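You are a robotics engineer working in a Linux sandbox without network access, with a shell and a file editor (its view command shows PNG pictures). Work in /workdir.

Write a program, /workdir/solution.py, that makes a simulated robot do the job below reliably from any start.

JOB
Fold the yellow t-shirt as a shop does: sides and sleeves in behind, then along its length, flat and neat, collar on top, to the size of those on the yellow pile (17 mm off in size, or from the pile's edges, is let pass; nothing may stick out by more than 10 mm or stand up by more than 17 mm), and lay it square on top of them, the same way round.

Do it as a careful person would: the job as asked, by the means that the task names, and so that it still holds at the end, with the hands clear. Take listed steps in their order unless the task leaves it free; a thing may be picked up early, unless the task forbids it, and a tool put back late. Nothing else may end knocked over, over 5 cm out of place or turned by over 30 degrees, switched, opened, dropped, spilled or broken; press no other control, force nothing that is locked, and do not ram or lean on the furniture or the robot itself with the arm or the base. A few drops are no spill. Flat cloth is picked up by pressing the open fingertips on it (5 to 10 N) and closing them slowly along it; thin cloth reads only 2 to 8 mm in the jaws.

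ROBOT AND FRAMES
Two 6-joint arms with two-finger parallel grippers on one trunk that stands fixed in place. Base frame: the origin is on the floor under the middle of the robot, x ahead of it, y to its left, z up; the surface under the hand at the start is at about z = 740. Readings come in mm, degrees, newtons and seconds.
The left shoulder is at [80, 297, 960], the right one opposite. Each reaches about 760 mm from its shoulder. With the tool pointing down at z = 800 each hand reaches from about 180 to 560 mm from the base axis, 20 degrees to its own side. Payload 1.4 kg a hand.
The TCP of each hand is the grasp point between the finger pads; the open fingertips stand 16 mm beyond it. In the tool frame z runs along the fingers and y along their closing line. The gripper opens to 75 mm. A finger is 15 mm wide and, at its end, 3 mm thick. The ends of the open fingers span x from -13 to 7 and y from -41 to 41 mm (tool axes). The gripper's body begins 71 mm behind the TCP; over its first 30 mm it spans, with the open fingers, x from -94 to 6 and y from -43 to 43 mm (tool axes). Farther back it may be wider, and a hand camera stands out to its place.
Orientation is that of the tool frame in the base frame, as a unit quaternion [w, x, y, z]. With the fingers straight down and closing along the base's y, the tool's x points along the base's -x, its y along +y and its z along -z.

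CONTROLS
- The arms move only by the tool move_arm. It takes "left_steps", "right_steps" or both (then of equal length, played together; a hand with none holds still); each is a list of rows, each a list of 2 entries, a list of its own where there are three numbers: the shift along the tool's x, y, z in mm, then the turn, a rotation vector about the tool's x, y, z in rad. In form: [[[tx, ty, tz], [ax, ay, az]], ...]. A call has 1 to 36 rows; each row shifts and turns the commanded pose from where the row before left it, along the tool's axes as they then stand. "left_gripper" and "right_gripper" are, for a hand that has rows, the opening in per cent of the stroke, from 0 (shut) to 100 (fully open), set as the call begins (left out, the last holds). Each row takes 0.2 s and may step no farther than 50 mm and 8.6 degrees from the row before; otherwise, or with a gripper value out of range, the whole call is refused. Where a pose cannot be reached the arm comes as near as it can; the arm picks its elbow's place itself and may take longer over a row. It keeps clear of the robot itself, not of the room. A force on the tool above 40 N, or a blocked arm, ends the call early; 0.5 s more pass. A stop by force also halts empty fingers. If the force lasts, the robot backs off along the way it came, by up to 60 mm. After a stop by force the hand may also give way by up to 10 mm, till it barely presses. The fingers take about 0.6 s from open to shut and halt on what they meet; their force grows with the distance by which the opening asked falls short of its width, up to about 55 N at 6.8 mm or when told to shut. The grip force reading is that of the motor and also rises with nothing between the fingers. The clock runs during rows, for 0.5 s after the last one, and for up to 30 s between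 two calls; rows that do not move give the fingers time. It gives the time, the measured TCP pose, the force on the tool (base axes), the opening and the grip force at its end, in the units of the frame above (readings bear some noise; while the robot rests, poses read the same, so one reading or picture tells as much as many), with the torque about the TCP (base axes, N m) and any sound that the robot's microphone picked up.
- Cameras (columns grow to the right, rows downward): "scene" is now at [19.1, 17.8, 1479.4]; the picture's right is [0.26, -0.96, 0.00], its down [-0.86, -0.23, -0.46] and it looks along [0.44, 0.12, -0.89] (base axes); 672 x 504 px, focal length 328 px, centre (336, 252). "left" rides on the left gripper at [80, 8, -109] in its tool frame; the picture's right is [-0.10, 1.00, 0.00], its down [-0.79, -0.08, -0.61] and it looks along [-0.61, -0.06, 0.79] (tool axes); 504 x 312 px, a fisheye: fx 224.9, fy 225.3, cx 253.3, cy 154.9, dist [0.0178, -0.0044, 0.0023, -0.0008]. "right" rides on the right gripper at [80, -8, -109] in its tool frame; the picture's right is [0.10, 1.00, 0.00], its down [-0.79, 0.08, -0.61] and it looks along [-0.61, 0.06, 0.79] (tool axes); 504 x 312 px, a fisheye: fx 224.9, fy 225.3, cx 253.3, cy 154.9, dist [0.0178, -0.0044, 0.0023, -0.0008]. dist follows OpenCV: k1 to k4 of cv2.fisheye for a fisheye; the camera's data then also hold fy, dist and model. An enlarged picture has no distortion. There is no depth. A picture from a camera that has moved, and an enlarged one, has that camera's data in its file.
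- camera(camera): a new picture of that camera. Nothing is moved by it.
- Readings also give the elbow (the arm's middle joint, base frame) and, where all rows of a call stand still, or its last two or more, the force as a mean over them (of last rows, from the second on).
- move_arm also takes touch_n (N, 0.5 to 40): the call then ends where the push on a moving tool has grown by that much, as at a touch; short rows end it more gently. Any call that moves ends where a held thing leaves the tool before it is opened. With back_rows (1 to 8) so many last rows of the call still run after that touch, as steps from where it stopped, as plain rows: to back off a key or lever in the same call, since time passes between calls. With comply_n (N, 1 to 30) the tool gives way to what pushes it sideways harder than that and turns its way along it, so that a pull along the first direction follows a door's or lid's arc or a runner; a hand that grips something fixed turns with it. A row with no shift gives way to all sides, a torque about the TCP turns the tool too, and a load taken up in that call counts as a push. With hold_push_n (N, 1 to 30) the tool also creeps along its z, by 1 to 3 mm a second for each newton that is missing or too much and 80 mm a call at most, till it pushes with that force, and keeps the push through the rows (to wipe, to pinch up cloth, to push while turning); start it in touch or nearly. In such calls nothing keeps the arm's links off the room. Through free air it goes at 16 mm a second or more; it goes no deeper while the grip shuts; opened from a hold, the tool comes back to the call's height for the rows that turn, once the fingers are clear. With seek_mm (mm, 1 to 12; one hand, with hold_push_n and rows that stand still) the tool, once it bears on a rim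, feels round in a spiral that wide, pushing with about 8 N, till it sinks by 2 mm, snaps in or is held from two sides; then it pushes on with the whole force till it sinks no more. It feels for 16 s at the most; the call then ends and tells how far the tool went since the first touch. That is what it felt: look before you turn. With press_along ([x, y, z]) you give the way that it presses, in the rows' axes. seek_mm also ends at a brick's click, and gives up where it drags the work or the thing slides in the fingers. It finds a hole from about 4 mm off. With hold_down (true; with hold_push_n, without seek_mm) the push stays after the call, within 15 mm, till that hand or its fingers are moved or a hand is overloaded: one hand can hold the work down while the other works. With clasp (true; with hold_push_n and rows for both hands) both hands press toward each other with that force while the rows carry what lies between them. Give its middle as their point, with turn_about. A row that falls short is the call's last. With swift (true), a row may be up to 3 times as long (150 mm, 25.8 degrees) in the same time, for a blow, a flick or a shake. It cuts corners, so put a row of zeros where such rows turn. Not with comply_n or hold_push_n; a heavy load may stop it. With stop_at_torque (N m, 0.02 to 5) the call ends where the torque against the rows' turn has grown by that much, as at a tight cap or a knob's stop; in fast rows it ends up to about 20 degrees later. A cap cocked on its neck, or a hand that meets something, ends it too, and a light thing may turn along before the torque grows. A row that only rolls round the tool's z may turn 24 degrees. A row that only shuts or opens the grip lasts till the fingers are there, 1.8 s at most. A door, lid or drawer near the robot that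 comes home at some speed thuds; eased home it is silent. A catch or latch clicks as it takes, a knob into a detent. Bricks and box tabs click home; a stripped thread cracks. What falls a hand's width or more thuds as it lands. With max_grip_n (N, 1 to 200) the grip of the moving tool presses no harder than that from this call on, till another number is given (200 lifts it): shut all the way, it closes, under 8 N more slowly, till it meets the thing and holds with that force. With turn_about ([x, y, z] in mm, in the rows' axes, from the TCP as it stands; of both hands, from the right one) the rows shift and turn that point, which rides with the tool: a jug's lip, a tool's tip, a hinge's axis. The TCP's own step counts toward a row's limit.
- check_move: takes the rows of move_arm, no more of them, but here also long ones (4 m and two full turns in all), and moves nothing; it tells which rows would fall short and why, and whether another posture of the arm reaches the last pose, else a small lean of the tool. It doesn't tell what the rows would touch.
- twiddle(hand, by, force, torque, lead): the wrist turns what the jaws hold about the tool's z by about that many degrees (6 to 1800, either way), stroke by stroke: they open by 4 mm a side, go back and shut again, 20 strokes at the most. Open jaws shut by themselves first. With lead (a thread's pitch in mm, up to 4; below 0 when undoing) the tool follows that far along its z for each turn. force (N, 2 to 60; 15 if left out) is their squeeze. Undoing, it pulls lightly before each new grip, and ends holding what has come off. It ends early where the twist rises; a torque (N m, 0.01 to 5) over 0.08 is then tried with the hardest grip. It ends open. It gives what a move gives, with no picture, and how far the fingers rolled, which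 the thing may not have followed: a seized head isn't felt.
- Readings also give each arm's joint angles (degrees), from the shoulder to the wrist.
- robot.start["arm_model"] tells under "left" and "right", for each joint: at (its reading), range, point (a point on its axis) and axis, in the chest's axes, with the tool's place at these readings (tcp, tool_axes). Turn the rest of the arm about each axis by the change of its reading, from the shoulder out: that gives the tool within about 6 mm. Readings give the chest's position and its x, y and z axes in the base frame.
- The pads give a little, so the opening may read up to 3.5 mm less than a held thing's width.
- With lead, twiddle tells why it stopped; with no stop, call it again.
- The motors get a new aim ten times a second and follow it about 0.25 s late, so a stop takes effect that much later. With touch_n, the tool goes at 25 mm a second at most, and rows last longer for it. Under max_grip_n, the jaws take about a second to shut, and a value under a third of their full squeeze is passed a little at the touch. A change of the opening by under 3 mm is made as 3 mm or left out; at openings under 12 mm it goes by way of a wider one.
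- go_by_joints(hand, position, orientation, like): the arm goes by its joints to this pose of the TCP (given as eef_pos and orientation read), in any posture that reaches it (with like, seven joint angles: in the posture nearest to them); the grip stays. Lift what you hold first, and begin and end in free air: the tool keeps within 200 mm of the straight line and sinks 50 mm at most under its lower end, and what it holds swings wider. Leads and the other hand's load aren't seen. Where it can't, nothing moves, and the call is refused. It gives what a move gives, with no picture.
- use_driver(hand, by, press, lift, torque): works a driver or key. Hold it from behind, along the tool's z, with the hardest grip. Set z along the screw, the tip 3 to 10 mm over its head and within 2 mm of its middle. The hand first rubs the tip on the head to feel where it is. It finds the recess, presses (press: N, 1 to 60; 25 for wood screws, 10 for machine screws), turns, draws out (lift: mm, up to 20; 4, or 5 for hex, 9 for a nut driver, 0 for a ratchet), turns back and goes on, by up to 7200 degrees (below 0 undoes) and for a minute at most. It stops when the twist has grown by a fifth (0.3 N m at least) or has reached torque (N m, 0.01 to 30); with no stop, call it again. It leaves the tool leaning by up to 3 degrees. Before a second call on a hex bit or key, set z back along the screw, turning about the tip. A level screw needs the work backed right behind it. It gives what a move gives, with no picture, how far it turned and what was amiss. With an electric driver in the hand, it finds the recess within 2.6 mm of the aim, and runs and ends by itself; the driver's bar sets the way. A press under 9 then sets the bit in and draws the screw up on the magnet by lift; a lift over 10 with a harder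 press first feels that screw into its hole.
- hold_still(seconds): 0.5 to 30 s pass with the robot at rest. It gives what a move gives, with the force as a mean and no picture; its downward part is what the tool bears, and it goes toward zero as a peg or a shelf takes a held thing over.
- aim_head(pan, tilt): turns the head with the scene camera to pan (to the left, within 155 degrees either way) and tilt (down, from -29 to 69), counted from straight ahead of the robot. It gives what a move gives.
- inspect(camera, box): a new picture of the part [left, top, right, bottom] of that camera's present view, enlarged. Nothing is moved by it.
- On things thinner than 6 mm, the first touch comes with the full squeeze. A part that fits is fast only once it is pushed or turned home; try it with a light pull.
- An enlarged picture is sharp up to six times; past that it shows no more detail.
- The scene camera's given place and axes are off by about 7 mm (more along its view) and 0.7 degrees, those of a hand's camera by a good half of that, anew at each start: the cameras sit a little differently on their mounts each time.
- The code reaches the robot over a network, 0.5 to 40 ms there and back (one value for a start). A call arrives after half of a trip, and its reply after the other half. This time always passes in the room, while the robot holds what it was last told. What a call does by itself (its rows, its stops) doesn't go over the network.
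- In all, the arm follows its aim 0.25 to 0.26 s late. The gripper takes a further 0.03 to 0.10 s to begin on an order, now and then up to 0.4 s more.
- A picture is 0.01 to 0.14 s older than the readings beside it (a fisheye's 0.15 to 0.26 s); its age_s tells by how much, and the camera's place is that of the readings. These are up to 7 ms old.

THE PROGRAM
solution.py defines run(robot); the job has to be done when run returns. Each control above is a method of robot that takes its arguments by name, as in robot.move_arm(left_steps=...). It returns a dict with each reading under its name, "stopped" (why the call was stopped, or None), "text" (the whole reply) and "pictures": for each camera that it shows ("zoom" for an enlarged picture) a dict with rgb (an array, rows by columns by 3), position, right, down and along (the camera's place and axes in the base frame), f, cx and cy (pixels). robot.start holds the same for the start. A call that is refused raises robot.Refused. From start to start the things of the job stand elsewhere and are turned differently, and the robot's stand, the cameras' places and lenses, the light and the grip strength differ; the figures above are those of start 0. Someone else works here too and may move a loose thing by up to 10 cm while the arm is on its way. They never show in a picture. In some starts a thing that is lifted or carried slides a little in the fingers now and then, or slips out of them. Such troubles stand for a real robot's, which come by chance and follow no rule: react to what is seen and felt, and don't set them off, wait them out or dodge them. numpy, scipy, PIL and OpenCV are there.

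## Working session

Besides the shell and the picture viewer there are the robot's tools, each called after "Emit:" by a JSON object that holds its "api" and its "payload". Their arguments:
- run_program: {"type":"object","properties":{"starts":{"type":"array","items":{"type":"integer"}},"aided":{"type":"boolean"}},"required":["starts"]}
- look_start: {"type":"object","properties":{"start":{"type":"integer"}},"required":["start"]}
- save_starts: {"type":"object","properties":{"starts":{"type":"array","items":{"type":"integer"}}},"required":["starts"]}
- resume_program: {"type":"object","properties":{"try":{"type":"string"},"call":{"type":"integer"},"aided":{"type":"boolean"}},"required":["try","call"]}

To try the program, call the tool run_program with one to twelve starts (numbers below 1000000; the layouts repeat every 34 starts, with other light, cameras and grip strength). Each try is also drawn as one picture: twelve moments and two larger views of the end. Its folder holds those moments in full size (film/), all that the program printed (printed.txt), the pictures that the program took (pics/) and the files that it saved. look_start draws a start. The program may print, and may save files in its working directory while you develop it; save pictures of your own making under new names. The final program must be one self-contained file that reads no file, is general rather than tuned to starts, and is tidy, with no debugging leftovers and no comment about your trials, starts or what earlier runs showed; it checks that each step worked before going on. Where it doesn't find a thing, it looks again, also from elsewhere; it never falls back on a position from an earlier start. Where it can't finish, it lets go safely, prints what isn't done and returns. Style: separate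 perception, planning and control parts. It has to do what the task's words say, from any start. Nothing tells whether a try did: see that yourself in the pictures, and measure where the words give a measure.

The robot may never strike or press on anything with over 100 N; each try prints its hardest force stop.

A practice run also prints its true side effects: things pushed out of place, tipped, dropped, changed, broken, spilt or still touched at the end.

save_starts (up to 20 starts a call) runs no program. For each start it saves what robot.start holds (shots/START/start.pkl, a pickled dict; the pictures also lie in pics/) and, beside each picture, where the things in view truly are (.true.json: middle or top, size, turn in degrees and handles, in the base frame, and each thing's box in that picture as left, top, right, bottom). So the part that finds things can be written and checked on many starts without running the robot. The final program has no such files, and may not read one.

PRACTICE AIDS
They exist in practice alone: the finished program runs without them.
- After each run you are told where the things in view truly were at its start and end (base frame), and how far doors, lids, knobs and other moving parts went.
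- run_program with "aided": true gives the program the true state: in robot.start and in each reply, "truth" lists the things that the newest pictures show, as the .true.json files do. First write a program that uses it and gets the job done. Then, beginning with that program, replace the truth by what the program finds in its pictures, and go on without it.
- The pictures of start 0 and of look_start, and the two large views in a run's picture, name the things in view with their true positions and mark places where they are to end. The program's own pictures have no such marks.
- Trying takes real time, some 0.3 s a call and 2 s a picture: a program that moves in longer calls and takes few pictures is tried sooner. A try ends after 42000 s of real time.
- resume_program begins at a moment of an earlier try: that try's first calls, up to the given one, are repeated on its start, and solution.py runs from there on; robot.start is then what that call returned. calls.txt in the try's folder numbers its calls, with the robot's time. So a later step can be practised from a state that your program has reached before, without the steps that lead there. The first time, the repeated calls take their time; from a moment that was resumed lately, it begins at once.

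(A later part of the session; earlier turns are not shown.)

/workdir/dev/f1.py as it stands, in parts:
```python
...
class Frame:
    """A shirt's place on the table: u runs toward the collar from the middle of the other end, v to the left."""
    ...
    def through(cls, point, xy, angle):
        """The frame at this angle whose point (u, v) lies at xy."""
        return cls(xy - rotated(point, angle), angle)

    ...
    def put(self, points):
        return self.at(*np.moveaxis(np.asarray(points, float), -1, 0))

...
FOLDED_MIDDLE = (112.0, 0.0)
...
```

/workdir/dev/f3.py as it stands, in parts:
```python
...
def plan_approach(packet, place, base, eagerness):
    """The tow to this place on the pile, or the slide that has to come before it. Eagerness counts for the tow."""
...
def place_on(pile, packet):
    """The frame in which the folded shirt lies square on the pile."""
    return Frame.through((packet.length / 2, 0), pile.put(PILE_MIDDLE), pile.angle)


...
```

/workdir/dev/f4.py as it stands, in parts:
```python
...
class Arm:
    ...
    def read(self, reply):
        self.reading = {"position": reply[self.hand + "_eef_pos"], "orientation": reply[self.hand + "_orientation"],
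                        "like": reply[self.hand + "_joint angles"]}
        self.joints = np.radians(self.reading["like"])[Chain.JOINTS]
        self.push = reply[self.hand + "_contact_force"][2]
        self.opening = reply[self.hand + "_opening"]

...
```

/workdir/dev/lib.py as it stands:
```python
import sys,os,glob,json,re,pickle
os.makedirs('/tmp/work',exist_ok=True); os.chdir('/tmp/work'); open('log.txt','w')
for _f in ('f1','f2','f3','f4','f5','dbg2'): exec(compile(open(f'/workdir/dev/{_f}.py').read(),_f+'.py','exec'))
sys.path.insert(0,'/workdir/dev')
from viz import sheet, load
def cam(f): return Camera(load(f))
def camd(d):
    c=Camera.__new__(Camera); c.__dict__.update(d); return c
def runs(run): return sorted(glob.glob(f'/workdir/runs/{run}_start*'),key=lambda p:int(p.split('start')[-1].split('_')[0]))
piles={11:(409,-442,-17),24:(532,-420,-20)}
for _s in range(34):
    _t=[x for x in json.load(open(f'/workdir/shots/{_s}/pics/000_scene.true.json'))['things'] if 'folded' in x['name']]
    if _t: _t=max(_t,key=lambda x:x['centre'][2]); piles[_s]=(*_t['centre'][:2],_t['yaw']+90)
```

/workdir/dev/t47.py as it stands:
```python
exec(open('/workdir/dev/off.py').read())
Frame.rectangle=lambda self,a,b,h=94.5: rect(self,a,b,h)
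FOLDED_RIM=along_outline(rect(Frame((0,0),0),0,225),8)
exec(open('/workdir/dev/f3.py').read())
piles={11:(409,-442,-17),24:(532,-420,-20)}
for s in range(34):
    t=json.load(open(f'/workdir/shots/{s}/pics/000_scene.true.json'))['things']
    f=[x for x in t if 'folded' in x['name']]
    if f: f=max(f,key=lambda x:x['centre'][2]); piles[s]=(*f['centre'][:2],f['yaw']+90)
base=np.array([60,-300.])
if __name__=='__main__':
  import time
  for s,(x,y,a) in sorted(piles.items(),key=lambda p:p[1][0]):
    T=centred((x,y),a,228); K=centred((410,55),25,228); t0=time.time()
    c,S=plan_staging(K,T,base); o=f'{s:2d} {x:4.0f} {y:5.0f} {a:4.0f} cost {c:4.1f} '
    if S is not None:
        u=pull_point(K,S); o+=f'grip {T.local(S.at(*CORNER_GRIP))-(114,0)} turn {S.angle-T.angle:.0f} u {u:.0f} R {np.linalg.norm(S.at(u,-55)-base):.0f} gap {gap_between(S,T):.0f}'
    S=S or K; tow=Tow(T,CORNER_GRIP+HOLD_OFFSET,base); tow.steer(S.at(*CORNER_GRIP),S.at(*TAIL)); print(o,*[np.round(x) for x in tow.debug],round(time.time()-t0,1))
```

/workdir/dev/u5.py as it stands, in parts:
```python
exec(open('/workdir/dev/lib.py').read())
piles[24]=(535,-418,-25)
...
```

```bash
cd /workdir/dev; cat fake2.py | head -60; grep -h "^PLAN\|^folded:" /workdir/runs/030_start*/log.txt | cut -c1-220; cat t48.py | head -40
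```

```text
"""dry run: perfect arms, drawn pictures, cloth that does what the plan expects"""
import sys,os,pickle,json,numpy as np
os.environ["FAKE"]="1"
os.makedirs('/tmp/fake_start'+sys.argv[1],exist_ok=True); os.chdir('/tmp/fake_start'+sys.argv[1]); open('log.txt','w')
exec(compile(open('/workdir/solution.py').read(),'/workdir/solution.py','exec'))
sys.path.insert(0,'/workdir/dev')
from viz import load
s=int(sys.argv[1])%34
T=json.load(open(f'/workdir/shots/{s}/pics/000_scene.true.json'))['things']
P={11:(409,-442,-17),24:(532,-420,-20)}.get(s)
if P is None:
    t=max([x for x in T if 'folded' in x['name']],key=lambda x:x['centre'][2]); P=(*t['centre'][:2],t['yaw']+90)
class W:
    pile=Frame.through((114.5,0),np.array(P[:2]),P[2])
    c=np.array(T[0]['own_corners'])[:,:2]; hem=(c[0]+c[1])/2
    frame=Frame(hem,bearing(np.array(T[0]['neck'][:2])-hem)); stage=OPEN; up=False
_al=np.r_[direction(-10)*np.cos(np.radians(60)),-np.sin(np.radians(60))]; _ri=np.r_[direction(-100),0]
HEAD=dict(rgb=np.zeros((504,672,3),np.uint8),position=np.array([22.,5,1480]),right=_ri,down=np.cross(_al,_ri),along=_al,f=328.,cx=336.,cy=252.)
def draw(p):
    c=Camera(p); h,w=p['rgb'].shape[:2]; px=np.stack(np.meshgrid(np.arange(w),np.arange(h)),-1).reshape(-1,2); rays=c.local_rays(px)
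    im=np.full((h*w,3),(150,140,130),np.uint8); Y=(225,190,50)
    def put(poly,z,col):
        m=cv2.GaussianBlur(GRID.fill(poly).astype(np.float32),(0,0),1); im[GRID.sample(m,c.hit(rays,z))>.5]=col
    for z in (745,758,768): put(W.pile.put(PILE_OUTLINE),z,Y)
    z=W.stage.z+(42 if W.up else 0); put(W.frame.put(W.stage.outline),z,Y)
    if W.stage is PACKET:
        for a in ((40,60,40),(80,90,30),(110,140,15)): put(W.frame.put(rectangle(*a)),z+8,(120,130,60))
    return dict(p,rgb=im.reshape(h,w,3))
class R:
    class Refused(Exception): pass
    def __init__(self):
        self.start=pickle.load(open(f'/workdir/shots/{s}/start.pkl','rb')); self.r=dict(self.start); self.r['stopped']=None; self.r.pop('truth',None); self.n=0
        self.C={h:Chain(self.start,h) for h in HANDS}; self.q={h:self.C[h].zero.copy() for h in HANDS}; self.cmd={h:(self.C[h].tcp,self.C[h].tool) for h in HANDS}
    def aim_head(self,**k): return self.r
    def hold_still(self,**k): return self.r
    def go_by_joints(self,hand,position,orientation,like): json.dumps([position,orientation,like]); self.cmd[hand]=self.C[hand].forward(self.q[hand])[:2]; return self.r
    def camera(self,camera):
        if camera=='scene': return dict(self.r,pictures={'scene':draw(HEAD)})
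        p=dict(self.start['pictures'][camera]); c=self.C[camera]; a,A=c.forward(self.q[camera])[:2]; M=A@c.tool.T
        p['position']=a+M@(np.array(p['position'])-c.tcp)
        for k in ('right','down','along'): p[k]=M@np.array(p[k])
        return dict(self.r,pictures={camera:draw(p)})
    def inspect(self,camera,box):
        assert 0<=box[0]<box[2]<=672 and 0<=box[1]<box[3]<=504,box
        k=672/(box[2]-box[0]); p=dict(HEAD,f=HEAD['f']*k,cx=(HEAD['cx']-box[0])*k,cy=(HEAD['cy']-box[1])*k)
        return dict(self.r,pictures={'zoom':draw(p)})
    def move_arm(self,**k):
        self.n+=1; json.dumps(k)
        for h in HANDS:
            if h+'_steps' not in k: continue
            assert 1<=len(k[h+'_steps'])<=36
            for sh,tu in k[h+'_steps']:
                assert np.linalg.norm(sh)<=50 and np.linalg.norm(tu)<=.15
                p,T=self.cmd[h]; self.cmd[h]=p,T=p+T@sh,T@Rot.from_rotvec(tu).as_matrix()
                for _ in range(4):
                    a,A,pts,ax=self.C[h].forward(self.q[h]); Jm=np.vstack([cross(ax,a-pts).T,ax.T*100])
                    self.q[h]=self.q[h]+np.linalg.solve(Jm.T@Jm+np.eye(6),Jm.T@np.r_[p-a,100*Rot.from_matrix(T@A.T).as_rotvec()])
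            a,A,_,_=self.C[h].forward(self.q[h]); d=np.degrees(self.q[h])
            self.r[h+'_joint angles']=[d[0],d[1],0,*d[2:]]; self.r[h+'_eef_pos']=a; x=Rot.from_matrix(A).as_quat(); self.r[h+'_orientation']=[x[3],*x[:3]]
            self.r[h+'_contact_force']=[0,0,7]
folded: at [309.5   6.4] 23.6 shift [11.7  6.9] 0.7 left [ 90.  92.  97.  99. 101. 101.  99.  98.  98.] right [ -94.  -96.  -98.  -98.  -98.  -98.  -99. -102.  -86.] end 241 width 196 [220. 229. 239. 237. 230. 225. 223. 
PLAN Slide {'corner': -1, 'at': 150.7, 'cost': 8.8, 'miss': 0.6, 'slip': array([5.6, 8.6, 9.3, 7.3, 4.7, 1.8]), 'bows': array([  0., -10.]), 'over': 0.0} to [441.6 -91.6] -16
folded: at [329.  -69.9] -10.4 shift [ -2.2 -10.9] 5.9 left [ 91.  92.  98.  99. 101. 101.  99.  97.  96.] right [ -95.  -98.  -98.  -99. -100.  -98.  -96. -102.  -90.] end 238 width 196 [223. 229. 239. 230. 224. 222. 22
PLAN Tow  to [ 543.5 -333.7] -16
folded: at [312.9   0.3] 22.2 shift [14.3 11.1] -0.9 left [ 92.  96.  97. 101. 100.  98.  93.  90.  89.] right [ -85. -105.  -98.  -97.  -96.  -95.  -92.  -94.  -87.] end 230 width 193 [230. 226. 232. 221. 218. 215. 215.
PLAN Slide {'corner': -1, 'at': 160.0, 'cost': 9.2, 'miss': 0.6, 'slip': array([5.6, 8.6, 9.3, 7.3, 4.7, 1.8]), 'bows': array([  0., -10.]), 'over': 0.0} to [ 497.2 -146.9] -26
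folded: at [ 382.9 -104.3] -19.7 shift [ -9.5 -11.3] 6.0 left [ 80.  97. 100. 103. 101.  99.  96.  91.  88.] right [ -84. -102. -100.  -99.  -98.  -97.  -94.  -95.  -97.] end 233 width 196 [226. 227. 221. 218. 215. 214. 
PLAN Tow  to [ 555.2 -401. ] -26
folded: at [315.8  -5.3] 26.4 shift [18.7 -1.3] 2.2 left [90. 91. 89. 90. 90. 89. 89. 88. 82.] right [-89. -93. -90. -90. -89. -90. -89. -88. -81.] end 230 width 179 [217. 224. 231. 218. 214. 216. 209. 216. 213. 212.]
PLAN Slide {'corner': -1, 'at': 151.7, 'cost': 8.8, 'miss': 0.6, 'slip': array([5.6, 8.6, 9.3, 7.3, 4.7, 1.8]), 'bows': array([  0., -10.]), 'over': 0.0} to [417.1 -82.7] -21
folded: at [316.  -40.5] -20.2 shift [2.5 2.8] 0.9 left [88. 93. 92. 91. 92. 92. 90. 86. 82.] right [-91. -93. -91. -92. -93. -91. -88. -88. -83.] end 230 width 183 [221. 225. 232. 216. 213. 218. 214. 223. 219. 216.]
PLAN Tow  to [ 497.  -331.9] -21
folded: at [308.5  -3.9] 28.0 shift [15.5 -0.4] 3.9 left [ 96.  95.  93.  90.  90.  90.  90.  93. 100.] right [-89. -91. -91. -92. -93. -92. -90. -90. -87.] end 238 width 184 [233. 234. 238. 231. 225. 222. 221. 233. 225.
PLAN Slide {'corner': 1, 'at': 106.0, 'cost': 6.7, 'miss': 1.4, 'slip': array([ -6.2,  -7.9, -17.1, -35.4, -53.8, -57.8]), 'bows': array([-150., -180.]), 'over': 0.0} to [567.6 -69.8] 57
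folded: at [ 520.6 -168.1] 56.0 shift [  3.9 -13.7] -1.2 left [105. 104. 103. 101.  99.  97. 100. 106. 111.] right [ -78.  -96. -102. -104. -101. -102.  -99.  -96.  -90.] end 237 width 202 [221. 230. 237. 230. 225. 222. 
PLAN Tow  to [ 448.3 -303.5] -13
folded: at [300.3  -1.1] 15.3 shift [16.1 12.8] 0.2 left [103. 110. 107. 105. 103. 103. 105. 102. 101.] right [-113. -109. -108. -106. -106. -104. -102. -102.  -88.] end 234 width 210 [227. 232. 231. 227. 225. 225. 227. 
PLAN Slide {'corner': 1, 'at': 114.7, 'cost': 0.3, 'miss': -0.5, 'slip': array([-25.6, -16.1,  -8.5,  -4.6,  -2.8,  -1.5]), 'bows': array([0., 0.]), 'over': 0.0} to [ 482.4 -122. ] 22
folded: at [ 380.4 -165.7] 23.8 shift [ 1.  -2.1] 1.7 left [108. 114. 108. 104. 103. 104. 103. 102. 102.] right [-109. -109. -108. -106. -105. -102. -102. -104.  -95.] end 232 width 209 [219. 228. 231. 227. 225. 225. 227
PLAN Tow  to [ 273.3 -354.5] 2
folded: at [286.3  66.6] -6.4 shift [20.3 77.1] -31.7 left [124. 145. 135. 125. 117. 109. 101.  91.  67.] right [ -12.  -57.  -96. -139. -135. -125. -117. -107.  -95.] end 273 width 228 [209. 218. 208. 242. 270. 272. 241
PLAN Slide {'corner': 1, 'at': 54.2, 'cost': 1.3, 'miss': 0.6, 'slip': array([11.4, 11.8, 11.7,  9.8,  8.2,  7.1]), 'bows': array([0., 0.]), 'over': 0.0} to [366.9 -38.3] 19
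folded: at [229.9  28.4] -28.1 shift [  4.6 108.1] -47.3 left [ 58.  68.  78.  83.  83.  98. 103. 101. 101.] right [ -49.  -66.  -75.  -81.  -84.  -91. -100. -103. -100.] end 285 width 168 [246. 254. 262. 268. 274. 278. 
folded: at [231.   30.2] -28.6 shift [-44.   23.3] -7.8 left [ 56.  68.  77.  82.  80.  97. 103. 101. 102.] right [ -51.  -67.  -76.  -83.  -86.  -92. -101. -103. -101.] end 284 width 168 [247. 255. 262. 268. 274. 279. 2
folded: at [231.7  30.2] -28.7 shift [-42.1   2.8] -2.3 left [ 56.  67.  77.  82.  82.  98. 102. 101. 101.] right [ -52.  -68.  -77.  -84.  -86.  -93. -101. -103. -101.] end 284 width 168 [246. 253. 261. 268. 272. 277. 2
folded: at [229.9  30. ] -28.6 shift [-44.8  22.7] -7.9 left [ 57.  67.  77.  81.  82.  98. 103. 101. 101.] right [ -52.  -67.  -76.  -83.  -85.  -92. -101. -104. -101.] end 285 width 168 [246. 254. 262. 268. 274. 279. 2
folded: at [230.   29.8] -28.6 shift [-38.1   4.4] -2.2 left [ 57.  67.  77.  82.  80.  98. 103. 101. 101.] right [ -52.  -68.  -76.  -83.  -86.  -92. -101. -104. -101.] end 284 width 167 [246. 254. 261. 268. 274. 278. 2
folded: at [231.7  31.1] -28.5 shift [-49.2  22.2] -7.8 left [ 57.  67.  77.  82.  81.  96. 102. 101. 101.] right [ -49.  -68.  -76.  -83.  -85.  -91. -100. -104. -101.] end 286 width 168 [247. 255. 262. 269. 274. 279. 2
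folded: at [232.5  31. ] -28.7 shift [-41.8   3.9] -2.3 left [ 57.  67.  77.  82.  81.  97. 102. 100. 102.] right [ -50.  -68.  -77.  -84.  -85.  -92. -101. -104. -101.] end 285 width 168 [246. 254. 261. 267. 274. 279. 2
folded: at [231.   30.3] -28.6 shift [-43.9  23.4] -7.8 left [ 58.  68.  77.  82.  82.  97. 102. 101. 102.] right [ -51.  -68.  -76.  -83.  -86.  -91. -101. -103. -102.] end 284 width 168 [246. 255. 262. 268. 274. 278. 2
folded: at [230.7  30.5] -28.6 shift [-43.1   2.6] -2.2 left [ 56.  68.  76.  82.  80.  97. 102. 100. 102.] right [ -50.  -68.  -76.  -83.  -86.  -92. -101. -103. -101.] end 285 width 168 [247. 255. 262. 269. 273. 280. 2
folded: at [335.6  -3.1] 31.7 shift [37.1 -5.3] 4.5 left [88. 93. 94. 94. 92. 92. 89. 81. 79.] right [-76. -94. -92. -93. -92. -91. -92. -85. -89.] end 251 width 184 [245. 250. 249. 249. 238. 237. 228. 230. 238. 224.]
PLAN Slide {'corner': 1, 'at': 135.5, 'cost': 0.3, 'miss': -0.5, 'slip': array([-25.6, -16.1,  -8.5,  -4.6,  -2.8,  -1.5]), 'bows': array([0., 0.]), 'over': 0.0} to [ 592.6 -289.9] -6
folded: at [ 482.4 -268.7] -6.4 shift [0.2 9. ] -0.0 left [88. 94. 95. 96. 95. 95. 93. 86. 86.] right [-68. -95. -99. -93. -93. -91. -93. -94. -92.] end 250 width 187 [244. 247. 251. 240. 234. 232. 227. 228. 231. 225.]
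PLAN Tow  to [ 297.3 -394.4] -26
folded: at [306.1  -5.8] 27.9 shift [9.5 0.8] 2.8 left [ 84.  93.  93. 112. 112. 106.  99.  89.  74.] right [ -93.  -92.  -94.  -97.  -99.  -99. -100. -101.  -88.] end 224 width 192 [209. 217. 208. 210. 210. 216. 227. 22
PLAN Slide {'corner': 1, 'at': 103.8, 'cost': 0.3, 'miss': -0.5, 'slip': array([-25.6, -16.1,  -8.5,  -4.6,  -2.8,  -1.5]), 'bows': array([0., 0.]), 'over': 0.0} to [490.6 -78.9] 40
folded: at [ 405.6 -138.2] 38.6 shift [8.7 8.6] -1.0 left [ 89.  94.  94. 116. 115. 108.  98.  90.  72.] right [ -97.  -97.  -94.  -96.  -96.  -99. -101. -102. -101.] end 223 width 192 [206. 208. 208. 209. 212. 215. 221.
PLAN Tow  to [ 360.6 -363.8] 20
folded: at [312.7   6.3] 22.4 shift [20.7  4.7] 0.4 left [97. 97. 96. 95. 94. 93. 92. 91. 96.] right [-93. -99. -95. -95. -95. -93. -92. -93. -76.] end 241 width 188 [175. 221. 236. 239. 227. 222. 218. 221. 230. 216.]
PLAN Slide {'corner': 1, 'at': 76.5, 'cost': 0.3, 'miss': -0.5, 'slip': array([-25.6, -16.1,  -8.5,  -4.6,  -2.8,  -1.5]), 'bows': array([0., 0.]), 'over': 0.0} to [ 467.4 -184.9] 47
folded: at [ 402.7 -252. ] 44.7 shift [18.8  2.4] -2.8 left [101. 104. 103. 101.  99.  96.  94.  93.  93.] right [ -81. -104. -104. -101.  -99.  -97.  -95.  -96.  -86.] end 236 width 197 [211. 230. 237. 230. 224. 221. 22
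PLAN Tow  to [ 379. -484.] 27
folded: at [311.7  12.9] 23.4 shift [15.3  6. ] -0.7 left [92. 93. 93. 93. 94. 94. 93. 93. 92.] right [-93. -92. -94. -94. -93. -93. -93. -94. -81.] end 234 width 186 [172. 223. 227. 234. 222. 215. 211. 214. 228. 214.]
PLAN Slide {'corner': 1, 'at': 124.4, 'cost': 0.8, 'miss': -0.0, 'slip': array([ -0.9,  -3.9,  -7.7, -13.4, -19.9, -24.8]), 'bows': array([-60., -70.]), 'over': 0.0} to [ 612.2 -329.6] 12
folded: at [ 507.2 -355. ] 13.7 shift [ 4.  -3.9] 2.1 left [94. 98. 97. 95. 97. 98. 97. 97. 88.] right [ -93.  -96.  -98. -100.  -98.  -97.  -96.  -97.  -93.] end 227 width 194 [209. 217. 224. 227. 217. 213. 210. 212. 21
PLAN Tow  to [ 365.2 -521.2] -18
folded: at [312.7  10. ] 23.7 shift [13.7  6. ] -1.6 left [90. 91. 91. 93. 93. 94. 94. 94. 94.] right [-91. -90. -91. -94. -96. -95. -93. -92. -97.] end 220 width 186 [193. 222. 220. 211. 203. 200. 202. 203. 209. 205.]
PLAN Slide {'corner': 1, 'at': 105.0, 'cost': 0.5, 'miss': -0.0, 'slip': array([ -0.9,  -3.9,  -7.7, -13.4, -19.9, -24.8]), 'bows': array([-60., -70.]), 'over': 0.0} to [ 594.9 -206.1] 45
folded: at [ 518.6 -276.8] 42.5 shift [8.  3.2] -2.1 left [91. 96. 96. 97. 98. 98. 97. 97. 97.] right [-98. -97. -96. -96. -94. -96. -97. -99. -97.] end 216 width 194 [210. 215. 214. 207. 204. 203. 204. 205. 215. 208.]
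PLAN Tow  to [ 490.9 -501.7] 15
folded: at [ 517.7 -278. ] 41.5 shift [-1.5 -0.2] -1.0 left [ 88.  90.  93.  94.  96.  97.  97.  98. 101.] right [-90. -90. -88. -95. -96. -98. -98. -98. -98.] end 220 width 192 [211. 218. 218. 210. 206. 203. 202. 203. 2
PLAN Tow  to [ 489.2 -502.2] 15
folded: at [318.4 -23.9] 26.1 shift [ 14.  -14.7] 3.0 left [ 98. 104. 104. 111. 112. 112. 111. 108. 106.] right [ -69. -107. -107. -108. -109. -110. -112.  -68.  -74.] end 240 width 218 [234. 240. 239. 233. 223. 212. 205
PLAN Slide {'corner': 1, 'at': 119.8, 'cost': 2.0, 'miss': 0.0, 'slip': array([ -5.5, -11.5, -19.5, -28.4, -35.1, -36.9]), 'bows': array([-105.,  -90.]), 'over': 0.0} to [ 604.  -287.3] 22
folded: at [ 496.3 -335.1] 21.3 shift [-5.8 -4.5] -0.5 left [ 99. 109. 105. 113. 115. 116. 114. 112. 107.] right [ -68. -111. -106. -110. -115. -116. -112.  -72.  -76.] end 242 width 222 [241. 242. 240. 235. 227. 217. 20
PLAN Tow  to [ 362.  -445.3] -28
folded: at [ 498.4 -346.3] 24.2 shift [ -2.2 -11.1] 2.9 left [ 98. 103. 100. 112. 114. 115. 114. 113. 100.] right [ -68.  -99. -106. -111. -113. -114. -110.  -74.  -80.] end 240 width 220 [240. 241. 238. 232. 225. 215. 2
PLAN Tow  to [ 362.9 -445.8] -28
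folded: at [ 498.8 -351. ] 25.2 shift [-1.5 -4.5] 1.0 left [ 98. 102.  99. 110. 115. 115. 114. 112.  98.] right [ -75. -101. -106. -111. -115. -114. -111.  -74.  -82.] end 240 width 220 [240. 240. 237. 232. 224. 215. 206
PLAN Tow  to [ 362.9 -445.8] -28
src=open('/workdir/dev/t47.py').read().split("if __name__")[0]
exec(src)
code=open('/workdir/dev/f3.py').read().replace("- 570, 0)","- LIM, 0)").replace("overreach / 12","overreach / 3").replace("- 560, 0)","- 590, 0)").replace("range(30, 101, 7)","range(30, 122, 7)")
exec(code)
for LIM in (590,620):
  for s in (30,20,24,32):
    x,y,a=piles[s]
    T=centred((x,y),a,228); K=centred((410,55),25,228)
    c,S=plan_staging(K,T,base); o=f'{LIM} {s:2d} {x:4.0f} {y:5.0f} {a:4.0f} cost {c:4.1f} '
    if S is not None:
        u=pull_point(K,S); o+=f'grip {T.local(S.at(*CORNER_GRIP))-(114,0)} turn {S.angle-T.angle:.0f} u {u:.0f} R {np.linalg.norm(S.at(u,-55)-base):.0f} Rg {np.linalg.norm(S.at(50,-70)-base):.0f} gap {gap_between(S,T):.0f}'
    S=S or K; tow=Tow(T,CORNER_GRIP+HOLD_OFFSET,base); tow.steer(S.at(*CORNER_GRIP),S.at(*TAIL)); print(o,*[np.round(x) for x in tow.debug])
print(sorted((round(x),round(y),round(a),s) for s,(x,y,a) in piles.items()))
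```

```bash
cd /workdir/dev; python3 ends.py 030
```

```text
== 030_start1040
   table top 36 mid 13 end 241 width 196
   table top 37 mid 13 end 238 width 196
   top 39 mid 11 c [-2. 31.] corners (-100,-61,15) (117,-67,-5) (105,121,0) (-100,118,21) neck [121.  31.] -1 | survey [12, 3, 1] slab [  4. -18.] -1
   top 35 mid 10 c [-6. 30.] corners (-101,-66,10) (113,-70,-4) (102,121,-1) (-108,112,26) neck [120.  28.] 0 | survey [10, 1, 1] slab [  4. -18.] -1
   top 35 mid 10 c [-8. 29.] corners (-104,-66,8) (111,-72,-3) (101,120,1) (-109,113,25) neck [119.  26.] 0 | survey [8, 0, 0] slab [  4. -18.] -1
== 030_start1078
   table top 44 mid 14 end 230 width 193
   table top 45 mid 13 end 233 width 196
   top 42 mid 11 c [ 2. 24.] corners (-83,-78,15) (119,-75,14) (108,104,17) (-97,115,14) neck [118.  15.] 1 | survey [19, 14, 0] slab [ 4. -9.] -4
   top 40 mid 11 c [-8. 13.] corners (-98,-94,10) (109,-86,10) (96,101,11) (-108,99,15) neck [113.   5.] 1 | survey [13, 7, 0] slab [ 4. -8.] -4
   top 41 mid 11 c [-16.   5.] corners (-107,-99,13) (99,-96,11) (90,91,11) (-115,93,16) neck [105.  -5.] 1 | survey [6, -1, -3] slab [ 4. -8.] -4
== 030_start1118
   table top 44 mid 14 end 230 width 179
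   table top 41 mid 14 end 230 width 183
   top 42 mid 12 c [-1. 14.] corners (-90,-81,22) (111,-86,-6) (104,102,11) (-102,103,13) neck [118.  12.] 0 | survey [15, 1, -3] slab [ 0. -4.] -1
   top 41 mid 12 c [-4. 10.] corners (-98,-80,14) (111,-86,-5) (100,103,12) (-108,95,12) neck [118.  12.] 0 | survey [11, -1, -1] slab [ 0. -4.] -1
   top 38 mid 12 c [-12.  14.] corners (-92,-86,25) (114,-75,2) (83,114,7) (-118,91,11) neck [111.  22.] 1 | survey [4, 8, 4] slab [ 0. -4.] -1
   top 41 mid 12 c [-8.  8.] corners (-89,-89,23) (103,-91,-2) (94,95,15) (-115,88,16) neck [114.   4.] 1 | survey [10, -4, -2] slab [ 0. -4.] -1
== 030_start1154
   table top 44 mid 15 end 238 width 184
   table top 44 mid 15 end 237 width 202
   top 38 mid 11 c [  2. -24.] corners (-111,-93,20) (75,-132,-41) (113,51,15) (-73,85,5) neck [110. -75.] -6 | survey [6, -23, -17] slab [0. 0.] 0
   top 37 mid 11 c [12. -7.] corners (-99,-92,13) (129,-97,-22) (98,107,11) (-74,85,2) neck [124. -12.] -20 | survey [12, -7, -8] slab [0. 0.] 0
   top 38 mid 9 c [16.  3.] corners (-81,-95,10) (147,-62,-23) (111,106,-10) (-79,78,10) neck [123.  20.] -29 | survey [17, 2, 1] slab [0. 0.] 0
   top 38 mid 9 c [ 8. -3.] corners (-95,-100,14) (142,-72,-18) (106,101,-1) (-83,76,1) neck [123.  12.] -23 | survey [9, -6, 1] slab [0. 0.] 0
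== 030_start1170
   table top 47 mid 15 end 234 width 210
   table top 47 mid 15 end 232 width 209
   top 31 mid 3 c [-8. 50.] corners (-109,-61,16) (108,-62,8) (98,138,-5) (-92,146,-16) neck [129.  24.] -11 | survey [3, 12, 4] slab [ -3. -14.] 5
   top 27 mid 3 c [-5. 42.] corners (-108,-63,16) (105,-75,3) (105,120,2) (-84,147,-25) neck [129.   9.] -9 | survey [8, 7, -5] slab [ -2. -13.] 0
   top 29 mid 6 c [-7. 35.] corners (-107,-78,16) (108,-77,2) (101,118,6) (-90,141,-13) neck [128.   9.] -10 | survey [7, -1, -3] slab [ -3. -15.] 1
   top 33 mid 4 c [-5. 39.] corners (-104,-76,21) (112,-67,5) (94,132,-4) (-86,145,-11) neck [131.  27.] -13 | survey [11, 8, 1] slab [ -3. -15.] 1
== 030_start1200
   table top 58 mid 14 end 273 width 228
   table top 50 mid 13 end 285 width 168
   table top 50 mid 13 end 284 width 168
   table top 50 mid 13 end 284 width 168
   table top 50 mid 13 end 285 width 168
   table top 50 mid 13 end 284 width 167
   table top 50 mid 13 end 286 width 168
   table top 50 mid 13 end 285 width 168
   table top 50 mid 13 end 284 width 168
   table top 50 mid 13 end 285 width 168
== 030_start1231
   table top 43 mid 14 end 251 width 184
   table top 41 mid 14 end 250 width 187
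   top 37 mid 12 c [-12.   2.] corners (-104,-89,25) (125,-84,-4) (108,90,7) (-120,83,16) neck [122.  13.] -6 | survey [1, -1, 0] slab [0. 0.] 0
   top 38 mid 12 c [-11.  10.] corners (-102,-88,12) (131,-66,-7) (98,109,-4) (-119,89,14) neck [121.  35.] -5 | survey [2, 15, 5] slab [0. 0.] 0
   top 39 mid 12 c [-10.   5.] corners (-103,-89,9) (123,-84,-4) (99,100,0) (-118,89,15) neck [122.  15.] -6 | survey [1, 4, 0] slab [0. 0.] 0
== 030_start1258
   table top 41 mid 14 end 224 width 192
   table top 42 mid 13 end 223 width 192
   top 41 mid 13 c [-7. -4.] corners (-98,-85,18) (86,-111,-5) (110,61,7) (-96,79,9) neck [111. -37.] 1 | survey [10, -2, 4] slab [0. 0.] 0
   top 40 mid 13 c [-11.   2.] corners (-105,-78,15) (86,-109,-1) (106,64,10) (-99,93,12) neck [107. -33.] 2 | survey [6, 2, 0] slab [0. 0.] 0
== 030_start1309
   table top 39 mid 13 end 241 width 188
   table top 41 mid 13 end 236 width 197
   top 37 mid 12 c [-7. -2.] corners (-96,-104,23) (116,-82,0) (98,95,14) (-106,86,10) neck [119.  -3.] -2 | survey [12, -10, 1] slab [0. 0.] 0
   top 37 mid 11 c [-14.   3.] corners (-99,-101,23) (115,-69,9) (81,108,11) (-117,78,18) neck [109.  10.] 1 | survey [3, -3, 3] slab [0. 0.] 0
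   top 37 mid 11 c [-17.   7.] corners (-103,-94,24) (112,-65,10) (80,110,9) (-119,83,18) neck [107.  12.] 1 | survey [0, 3, 1] slab [0. 0.] 0
== 030_start1331
   table top 45 mid 14 end 234 width 186
   table top 40 mid 13 end 227 width 194
   top 35 mid 11 c [-3. 12.] corners (-104,-80,14) (114,-78,-1) (103,103,15) (-106,93,11) neck [118.   8.] -1 | survey [13, 5, -3] slab [-2. -2.] 0
   top 37 mid 12 c [-9.  1.] corners (-106,-92,13) (105,-88,-3) (92,98,11) (-114,82,13) neck [111.  -3.] 1 | survey [5, -3, -1] slab [-2. -2.] 0
== 030_start1376
   table top 43 mid 15 end 220 width 186
   table top 38 mid 14 end 216 width 194
   table top 38 mid 14 end 220 width 192
   top 38 mid 14 c [ -0. -10.] corners (-85,-102,16) (101,-96,2) (99,93,5) (-102,57,19) neck [107. -13.] 3 | survey [16, -12, 2] slab [0. 0.] 0
   top 36 mid 13 c [-12.   3.] corners (-94,-97,17) (97,-77,6) (83,106,-1) (-115,74,20) neck [94.  6.] 4 | survey [3, 4, 4] slab [0. 0.] 0
   top 34 mid 12 c [-9. -2.] corners (-95,-98,15) (103,-88,9) (90,98,0) (-109,74,13) neck [99. -4.] 4 | survey [4, -6, 1] slab [0. 0.] 0
== 030_start1413
   table top 56 mid 16 end 240 width 218
   table top 55 mid 16 end 242 width 222
   table top 55 mid 16 end 240 width 220
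   table top 55 mid 15 end 240 width 220
   top 33 mid 6 c [ 1. 47.] corners (-107,-66,13) (135,-57,14) (113,127,-15) (-88,137,7) neck [133.  39.] -17 | survey [-10, 0, -8] slab [-13. -16.] 0
   top 35 mid 7 c [-5. 38.] corners (-105,-93,0) (139,-54,9) (97,128,-16) (-106,116,14) neck [131.  45.] -15 | survey [-10, -4, -3] slab [-11. -15.] 1
   top 34 mid 4 c [-3. 49.] corners (-99,-88,12) (138,-36,-4) (112,123,-28) (-103,127,2) neck [119.  65.] -18 | survey [-2, 20, 4] slab [-11. -16.] 1
   top 47 mid 8 c [4. 8.] corners (-105,-117,-1) (131,-88,-24) (111,104,-10) (-90,97,22) neck [134.  19.] -21 | survey [-9, -6, -4] slab [-13.   0.] 2
```

```bash
cd /workdir/dev; cat > t49.py <<'EOF'
exec(open('/workdir/dev/lib.py').read())
base=np.array([80.,-297])
class P:
    length=232
    def __init__(s,f): s.frame=f
    def side_at(s,side,u): return 94*side
for s,(x,y,a) in sorted(piles.items(),key=lambda kv:kv[1][0]):
    pile=Frame.through((114.5,0),np.array([x,y]),a); K=P(Frame.through(FOLDED_MIDDLE,np.array([412.,50]),24))
    place=place_on(pile,K); open('log.txt','w')
    plan=plan_approach(K,place,base,3)
    pr=getattr(plan,'probe',{})
    print(f"{s:2d} pile {x:4.0f} {y:5.0f} {a:4.0f} {type(plan).__name__} to {plan.end.put(FOLDED_MIDDLE).round()} {plan.end.angle:4.0f} swing {place.angle-plan.end.angle:4.0f} slideturn {plan.end.angle-24:4.0f}",{k:(v if np.ndim(v)==0 else v.round()) for k,v in pr.items() if k!='miss'})
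EOF
python3 t49.py 2>&1 | sed -E 's/array//g; s/ +/ /g' | cut -c1-230
```

```text
14 pile 275 -351 3 Slide to [ 473. -116.] 23 swing -20 slideturn -1 {'corner': 1, 'at': 109.6, 'cost': 0.3, 'slip': ([-26., -16., -8., -5., -3., -2.]), 'bows': ([0., 0.]), 'over': 0.0}
26 pile 308 -332 14 Tow to [ 300. -334.] 14 swing 0 slideturn -10 {}
 7 pile 309 -401 -27 Slide to [ 598. -296.] -7 swing -20 slideturn -31 {'corner': 1, 'at': 141.1, 'cost': 0.3, 'slip': ([-26., -16., -8., -5., -3., -2.]), 'bows': ([0., 0.]), 'over': 0.0}
21 pile 310 -425 -20 Slide to [ 584. -286.] 0 swing -20 slideturn -24 {'corner': 1, 'at': 134.3, 'cost': 0.3, 'slip': ([-26., -16., -8., -5., -3., -2.]), 'bows': ([0., 0.]), 'over': 0.0}
28 pile 313 -513 6 Slide to [ 499. -268.] 26 swing -20 slideturn 2 {'corner': 1, 'at': 101.9, 'cost': 0.3, 'slip': ([-26., -16., -8., -5., -3., -2.]), 'bows': ([0., 0.]), 'over': 0.0}
10 pile 317 -292 30 Tow to [ 310. -296.] 30 swing 0 slideturn 6 {}
13 pile 319 -362 -2 Slide to [ 537. -145.] 18 swing -20 slideturn -6 {'corner': 1, 'at': 126.3, 'cost': 0.3, 'slip': ([-26., -16., -8., -5., -3., -2.]), 'bows': ([0., 0.]), 'over': 0.0}
33 pile 321 -425 -24 Slide to [ 605. -305.] -4 swing -20 slideturn -28 {'corner': 1, 'at': 138.5, 'cost': 0.3, 'slip': ([-26., -16., -8., -5., -3., -2.]), 'bows': ([0., 0.]), 'over': 0.0}
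 6 pile 324 -461 28 Tow to [ 316. -465.] 28 swing 0 slideturn 4 {}
22 pile 328 -383 3 Slide to [ 526. -148.] 23 swing -20 slideturn -1 {'corner': 1, 'at': 118.8, 'cost': 0.3, 'slip': ([-26., -16., -8., -5., -3., -2.]), 'bows': ([0., 0.]), 'over': 0.0}
29 pile 337 -453 -1 Slide to [ 551. -232.] 19 swing -20 slideturn -5 {'corner': 1, 'at': 118.4, 'cost': 0.3, 'slip': ([-26., -16., -8., -5., -3., -2.]), 'bows': ([0., 0.]), 'over': 0.0}
25 pile 354 -352 -14 Slide to [ 612. -185.] 6 swing -20 slideturn -18 {'corner': 1, 'at': 145.4, 'cost': 0.3, 'slip': ([-26., -16., -8., -5., -3., -2.]), 'bows': ([0., 0.]), 'over': 0.0}
15 pile 363 -464 18 Slide to [ 494. -185.] 38 swing -20 slideturn 14 {'corner': 1, 'at': 94.0, 'cost': 0.3, 'slip': ([-26., -16., -8., -5., -3., -2.]), 'bows': ([0., 0.]), 'over': 0.0}
23 pile 363 -329 2 Slide to [565. -97.] 22 swing -20 slideturn -2 {'corner': 1, 'at': 136.7, 'cost': 0.3, 'slip': ([-26., -16., -8., -5., -3., -2.]), 'bows': ([0., 0.]), 'over': 0.0}
31 pile 364 -472 26 Slide to [ 455. -178.] 46 swing -20 slideturn 22 {'corner': 1, 'at': 75.4, 'cost': 0.3, 'slip': ([-26., -16., -8., -5., -3., -2.]), 'bows': ([0., 0.]), 'over': 0.0}
12 pile 365 -348 -20 Slide to [ 618. -191.] -10 swing -10 slideturn -34 {'corner': 1, 'at': 160.0, 'cost': 0.7, 'slip': ([ 7., 6., 4., -2., -9., -15.]), 'bows': ([-30., -50.]), 'over': 0.0}
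 0 pile 367 -370 20 Slide to [488. -87.] 40 swing -20 slideturn 16 {'corner': 1, 'at': 97.7, 'cost': 0.3, 'slip': ([-26., -16., -8., -5., -3., -2.]), 'bows': ([0., 0.]), 'over': 0.0}
 9 pile 368 -305 12 Slide to [527. -42.] 32 swing -20 slideturn 8 {'corner': 1, 'at': 129.3, 'cost': 0.3, 'slip': ([-26., -16., -8., -5., -3., -2.]), 'bows': ([0., 0.]), 'over': 0.0}
 3 pile 370 -378 6 Slide to [ 556. -133.] 26 swing -20 slideturn 2 {'corner': 1, 'at': 123.9, 'cost': 0.3, 'slip': ([-26., -16., -8., -5., -3., -2.]), 'bows': ([0., 0.]), 'over': 0.0}
 5 pile 370 -526 -18 Slide to [ 617. -371.] 12 swing -30 slideturn -12 {'corner': 1, 'at': 122.5, 'cost': 0.3, 'slip': ([-21., -19., -16., -15., -13., -10.]), 'bows': ([-30., -10.]), 'over': 0.0}
17 pile 371 -486 28 Slide to [ 451. -189.] 48 swing -20 slideturn 24 {'corner': 1, 'at': 72.0, 'cost': 0.3, 'slip': ([-26., -16., -8., -5., -3., -2.]), 'bows': ([0., 0.]), 'over': 0.0}
 1 pile 373 -417 1 Slide to [ 579. -189.] 21 swing -20 slideturn -3 {'corner': 1, 'at': 125.4, 'cost': 0.3, 'slip': ([-26., -16., -8., -5., -3., -2.]), 'bows': ([0., 0.]), 'over': 0.0}
19 pile 380 -452 -28 Slide to [ 613. -288.] 22 swing -50 slideturn -2 {'corner': 1, 'at': 120.0, 'cost': 2.0, 'slip': ([ -6., -12., -20., -28., -35., -37.]), 'bows': ([-105., -90.]), 'over': 0.0}
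 8 pile 395 -349 0 Slide to [ 582. -126.] 30 swing -30 slideturn 6 {'corner': 1, 'at': 125.9, 'cost': 0.3, 'slip': ([-21., -19., -16., -15., -13., -10.]), 'bows': ([-30., -10.]), 'over': 0.0}
18 pile 396 -285 4 Slide to [546. -14.] 34 swing -30 slideturn 10 {'corner': 1, 'at': 142.0, 'cost': 0.7, 'slip': ([ -1., -4., -8., -13., -20., -25.]), 'bows': ([-60., -70.]), 'over': 0.0}
 2 pile 404 -302 -13 Slide to [587. -84.] 37 swing -50 slideturn 13 {'corner': 1, 'at': 127.2, 'cost': 2.2, 'slip': ([ -6., -12., -20., -28., -35., -37.]), 'bows': ([-105., -90.]), 'over': 0.0}
27 pile 406 -446 0 Slide to [ 616. -221.] 20 swing -20 slideturn -4 {'corner': 1, 'at': 128.1, 'cost': 0.3, 'slip': ([-26., -16., -8., -5., -3., -2.]), 'bows': ([0., 0.]), 'over': 0.0}
11 pile 409 -442 -17 Slide to [ 631. -236.] 23 swing -40 slideturn -1 {'corner': 1, 'at': 126.0, 'cost': 1.8, 'slip': ([ -1., -8., -16., -22., -27., -28.]), 'bows': ([-90., -70.]), 'over': 0.0}
 4 pile 422 -376 16 Slide to [ 562. -102.] 36 swing -20 slideturn 12 {'corner': 1, 'at': 119.9, 'cost': 0.3, 'slip': ([-26., -16., -8., -5., -3., -2.]), 'bows': ([0., 0.]), 'over': 0.0}
32 pile 452 -307 -12 Slide to [576. -67.] 48 swing -60 slideturn 24 {'corner': 1, 'at': 116.5, 'cost': 5.0, 'slip': ([ 4., -3., -15., -34., -50., -53.]), 'bows': ([-150., -160.]), 'over': 0.0}
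16 pile 479 -476 14 Slide to [ 606. -214.] 44 swing -30 slideturn 20 {'corner': 1, 'at': 107.4, 'cost': 0.3, 'slip': ([-21., -19., -16., -15., -13., -10.]), 'bows': ([-30., -10.]), 'over': 0.0}
30 pile 484 -344 -20 Slide to [418. -75.] -30 swing 10 slideturn -54 {'corner': -1, 'at': 160.0, 'cost': 8.8, 'slip': ([12., 6., 2., -3., -6., -7.]), 'bows': ([-30., -20.]), 'over': 0.0}
20 pile 526 -349 -16 Slide to [441. -85.] -26 swing 10 slideturn -50 {'corner': -1, 'at': 160.0, 'cost': 8.8, 'slip': ([12., 6., 2., -3., -6., -7.]), 'bows': ([-30., -20.]), 'over': 0.0}
24 pile 532 -420 -20 Slide to [ 466. -151.] -30 swing 10 slideturn -54 {'corner': -1, 'at': 160.0, 'cost': 8.4, 'slip': ([12., 6., 2., -3., -6., -7.]), 'bows': ([-30., -20.]), 'over': 0.0}
```

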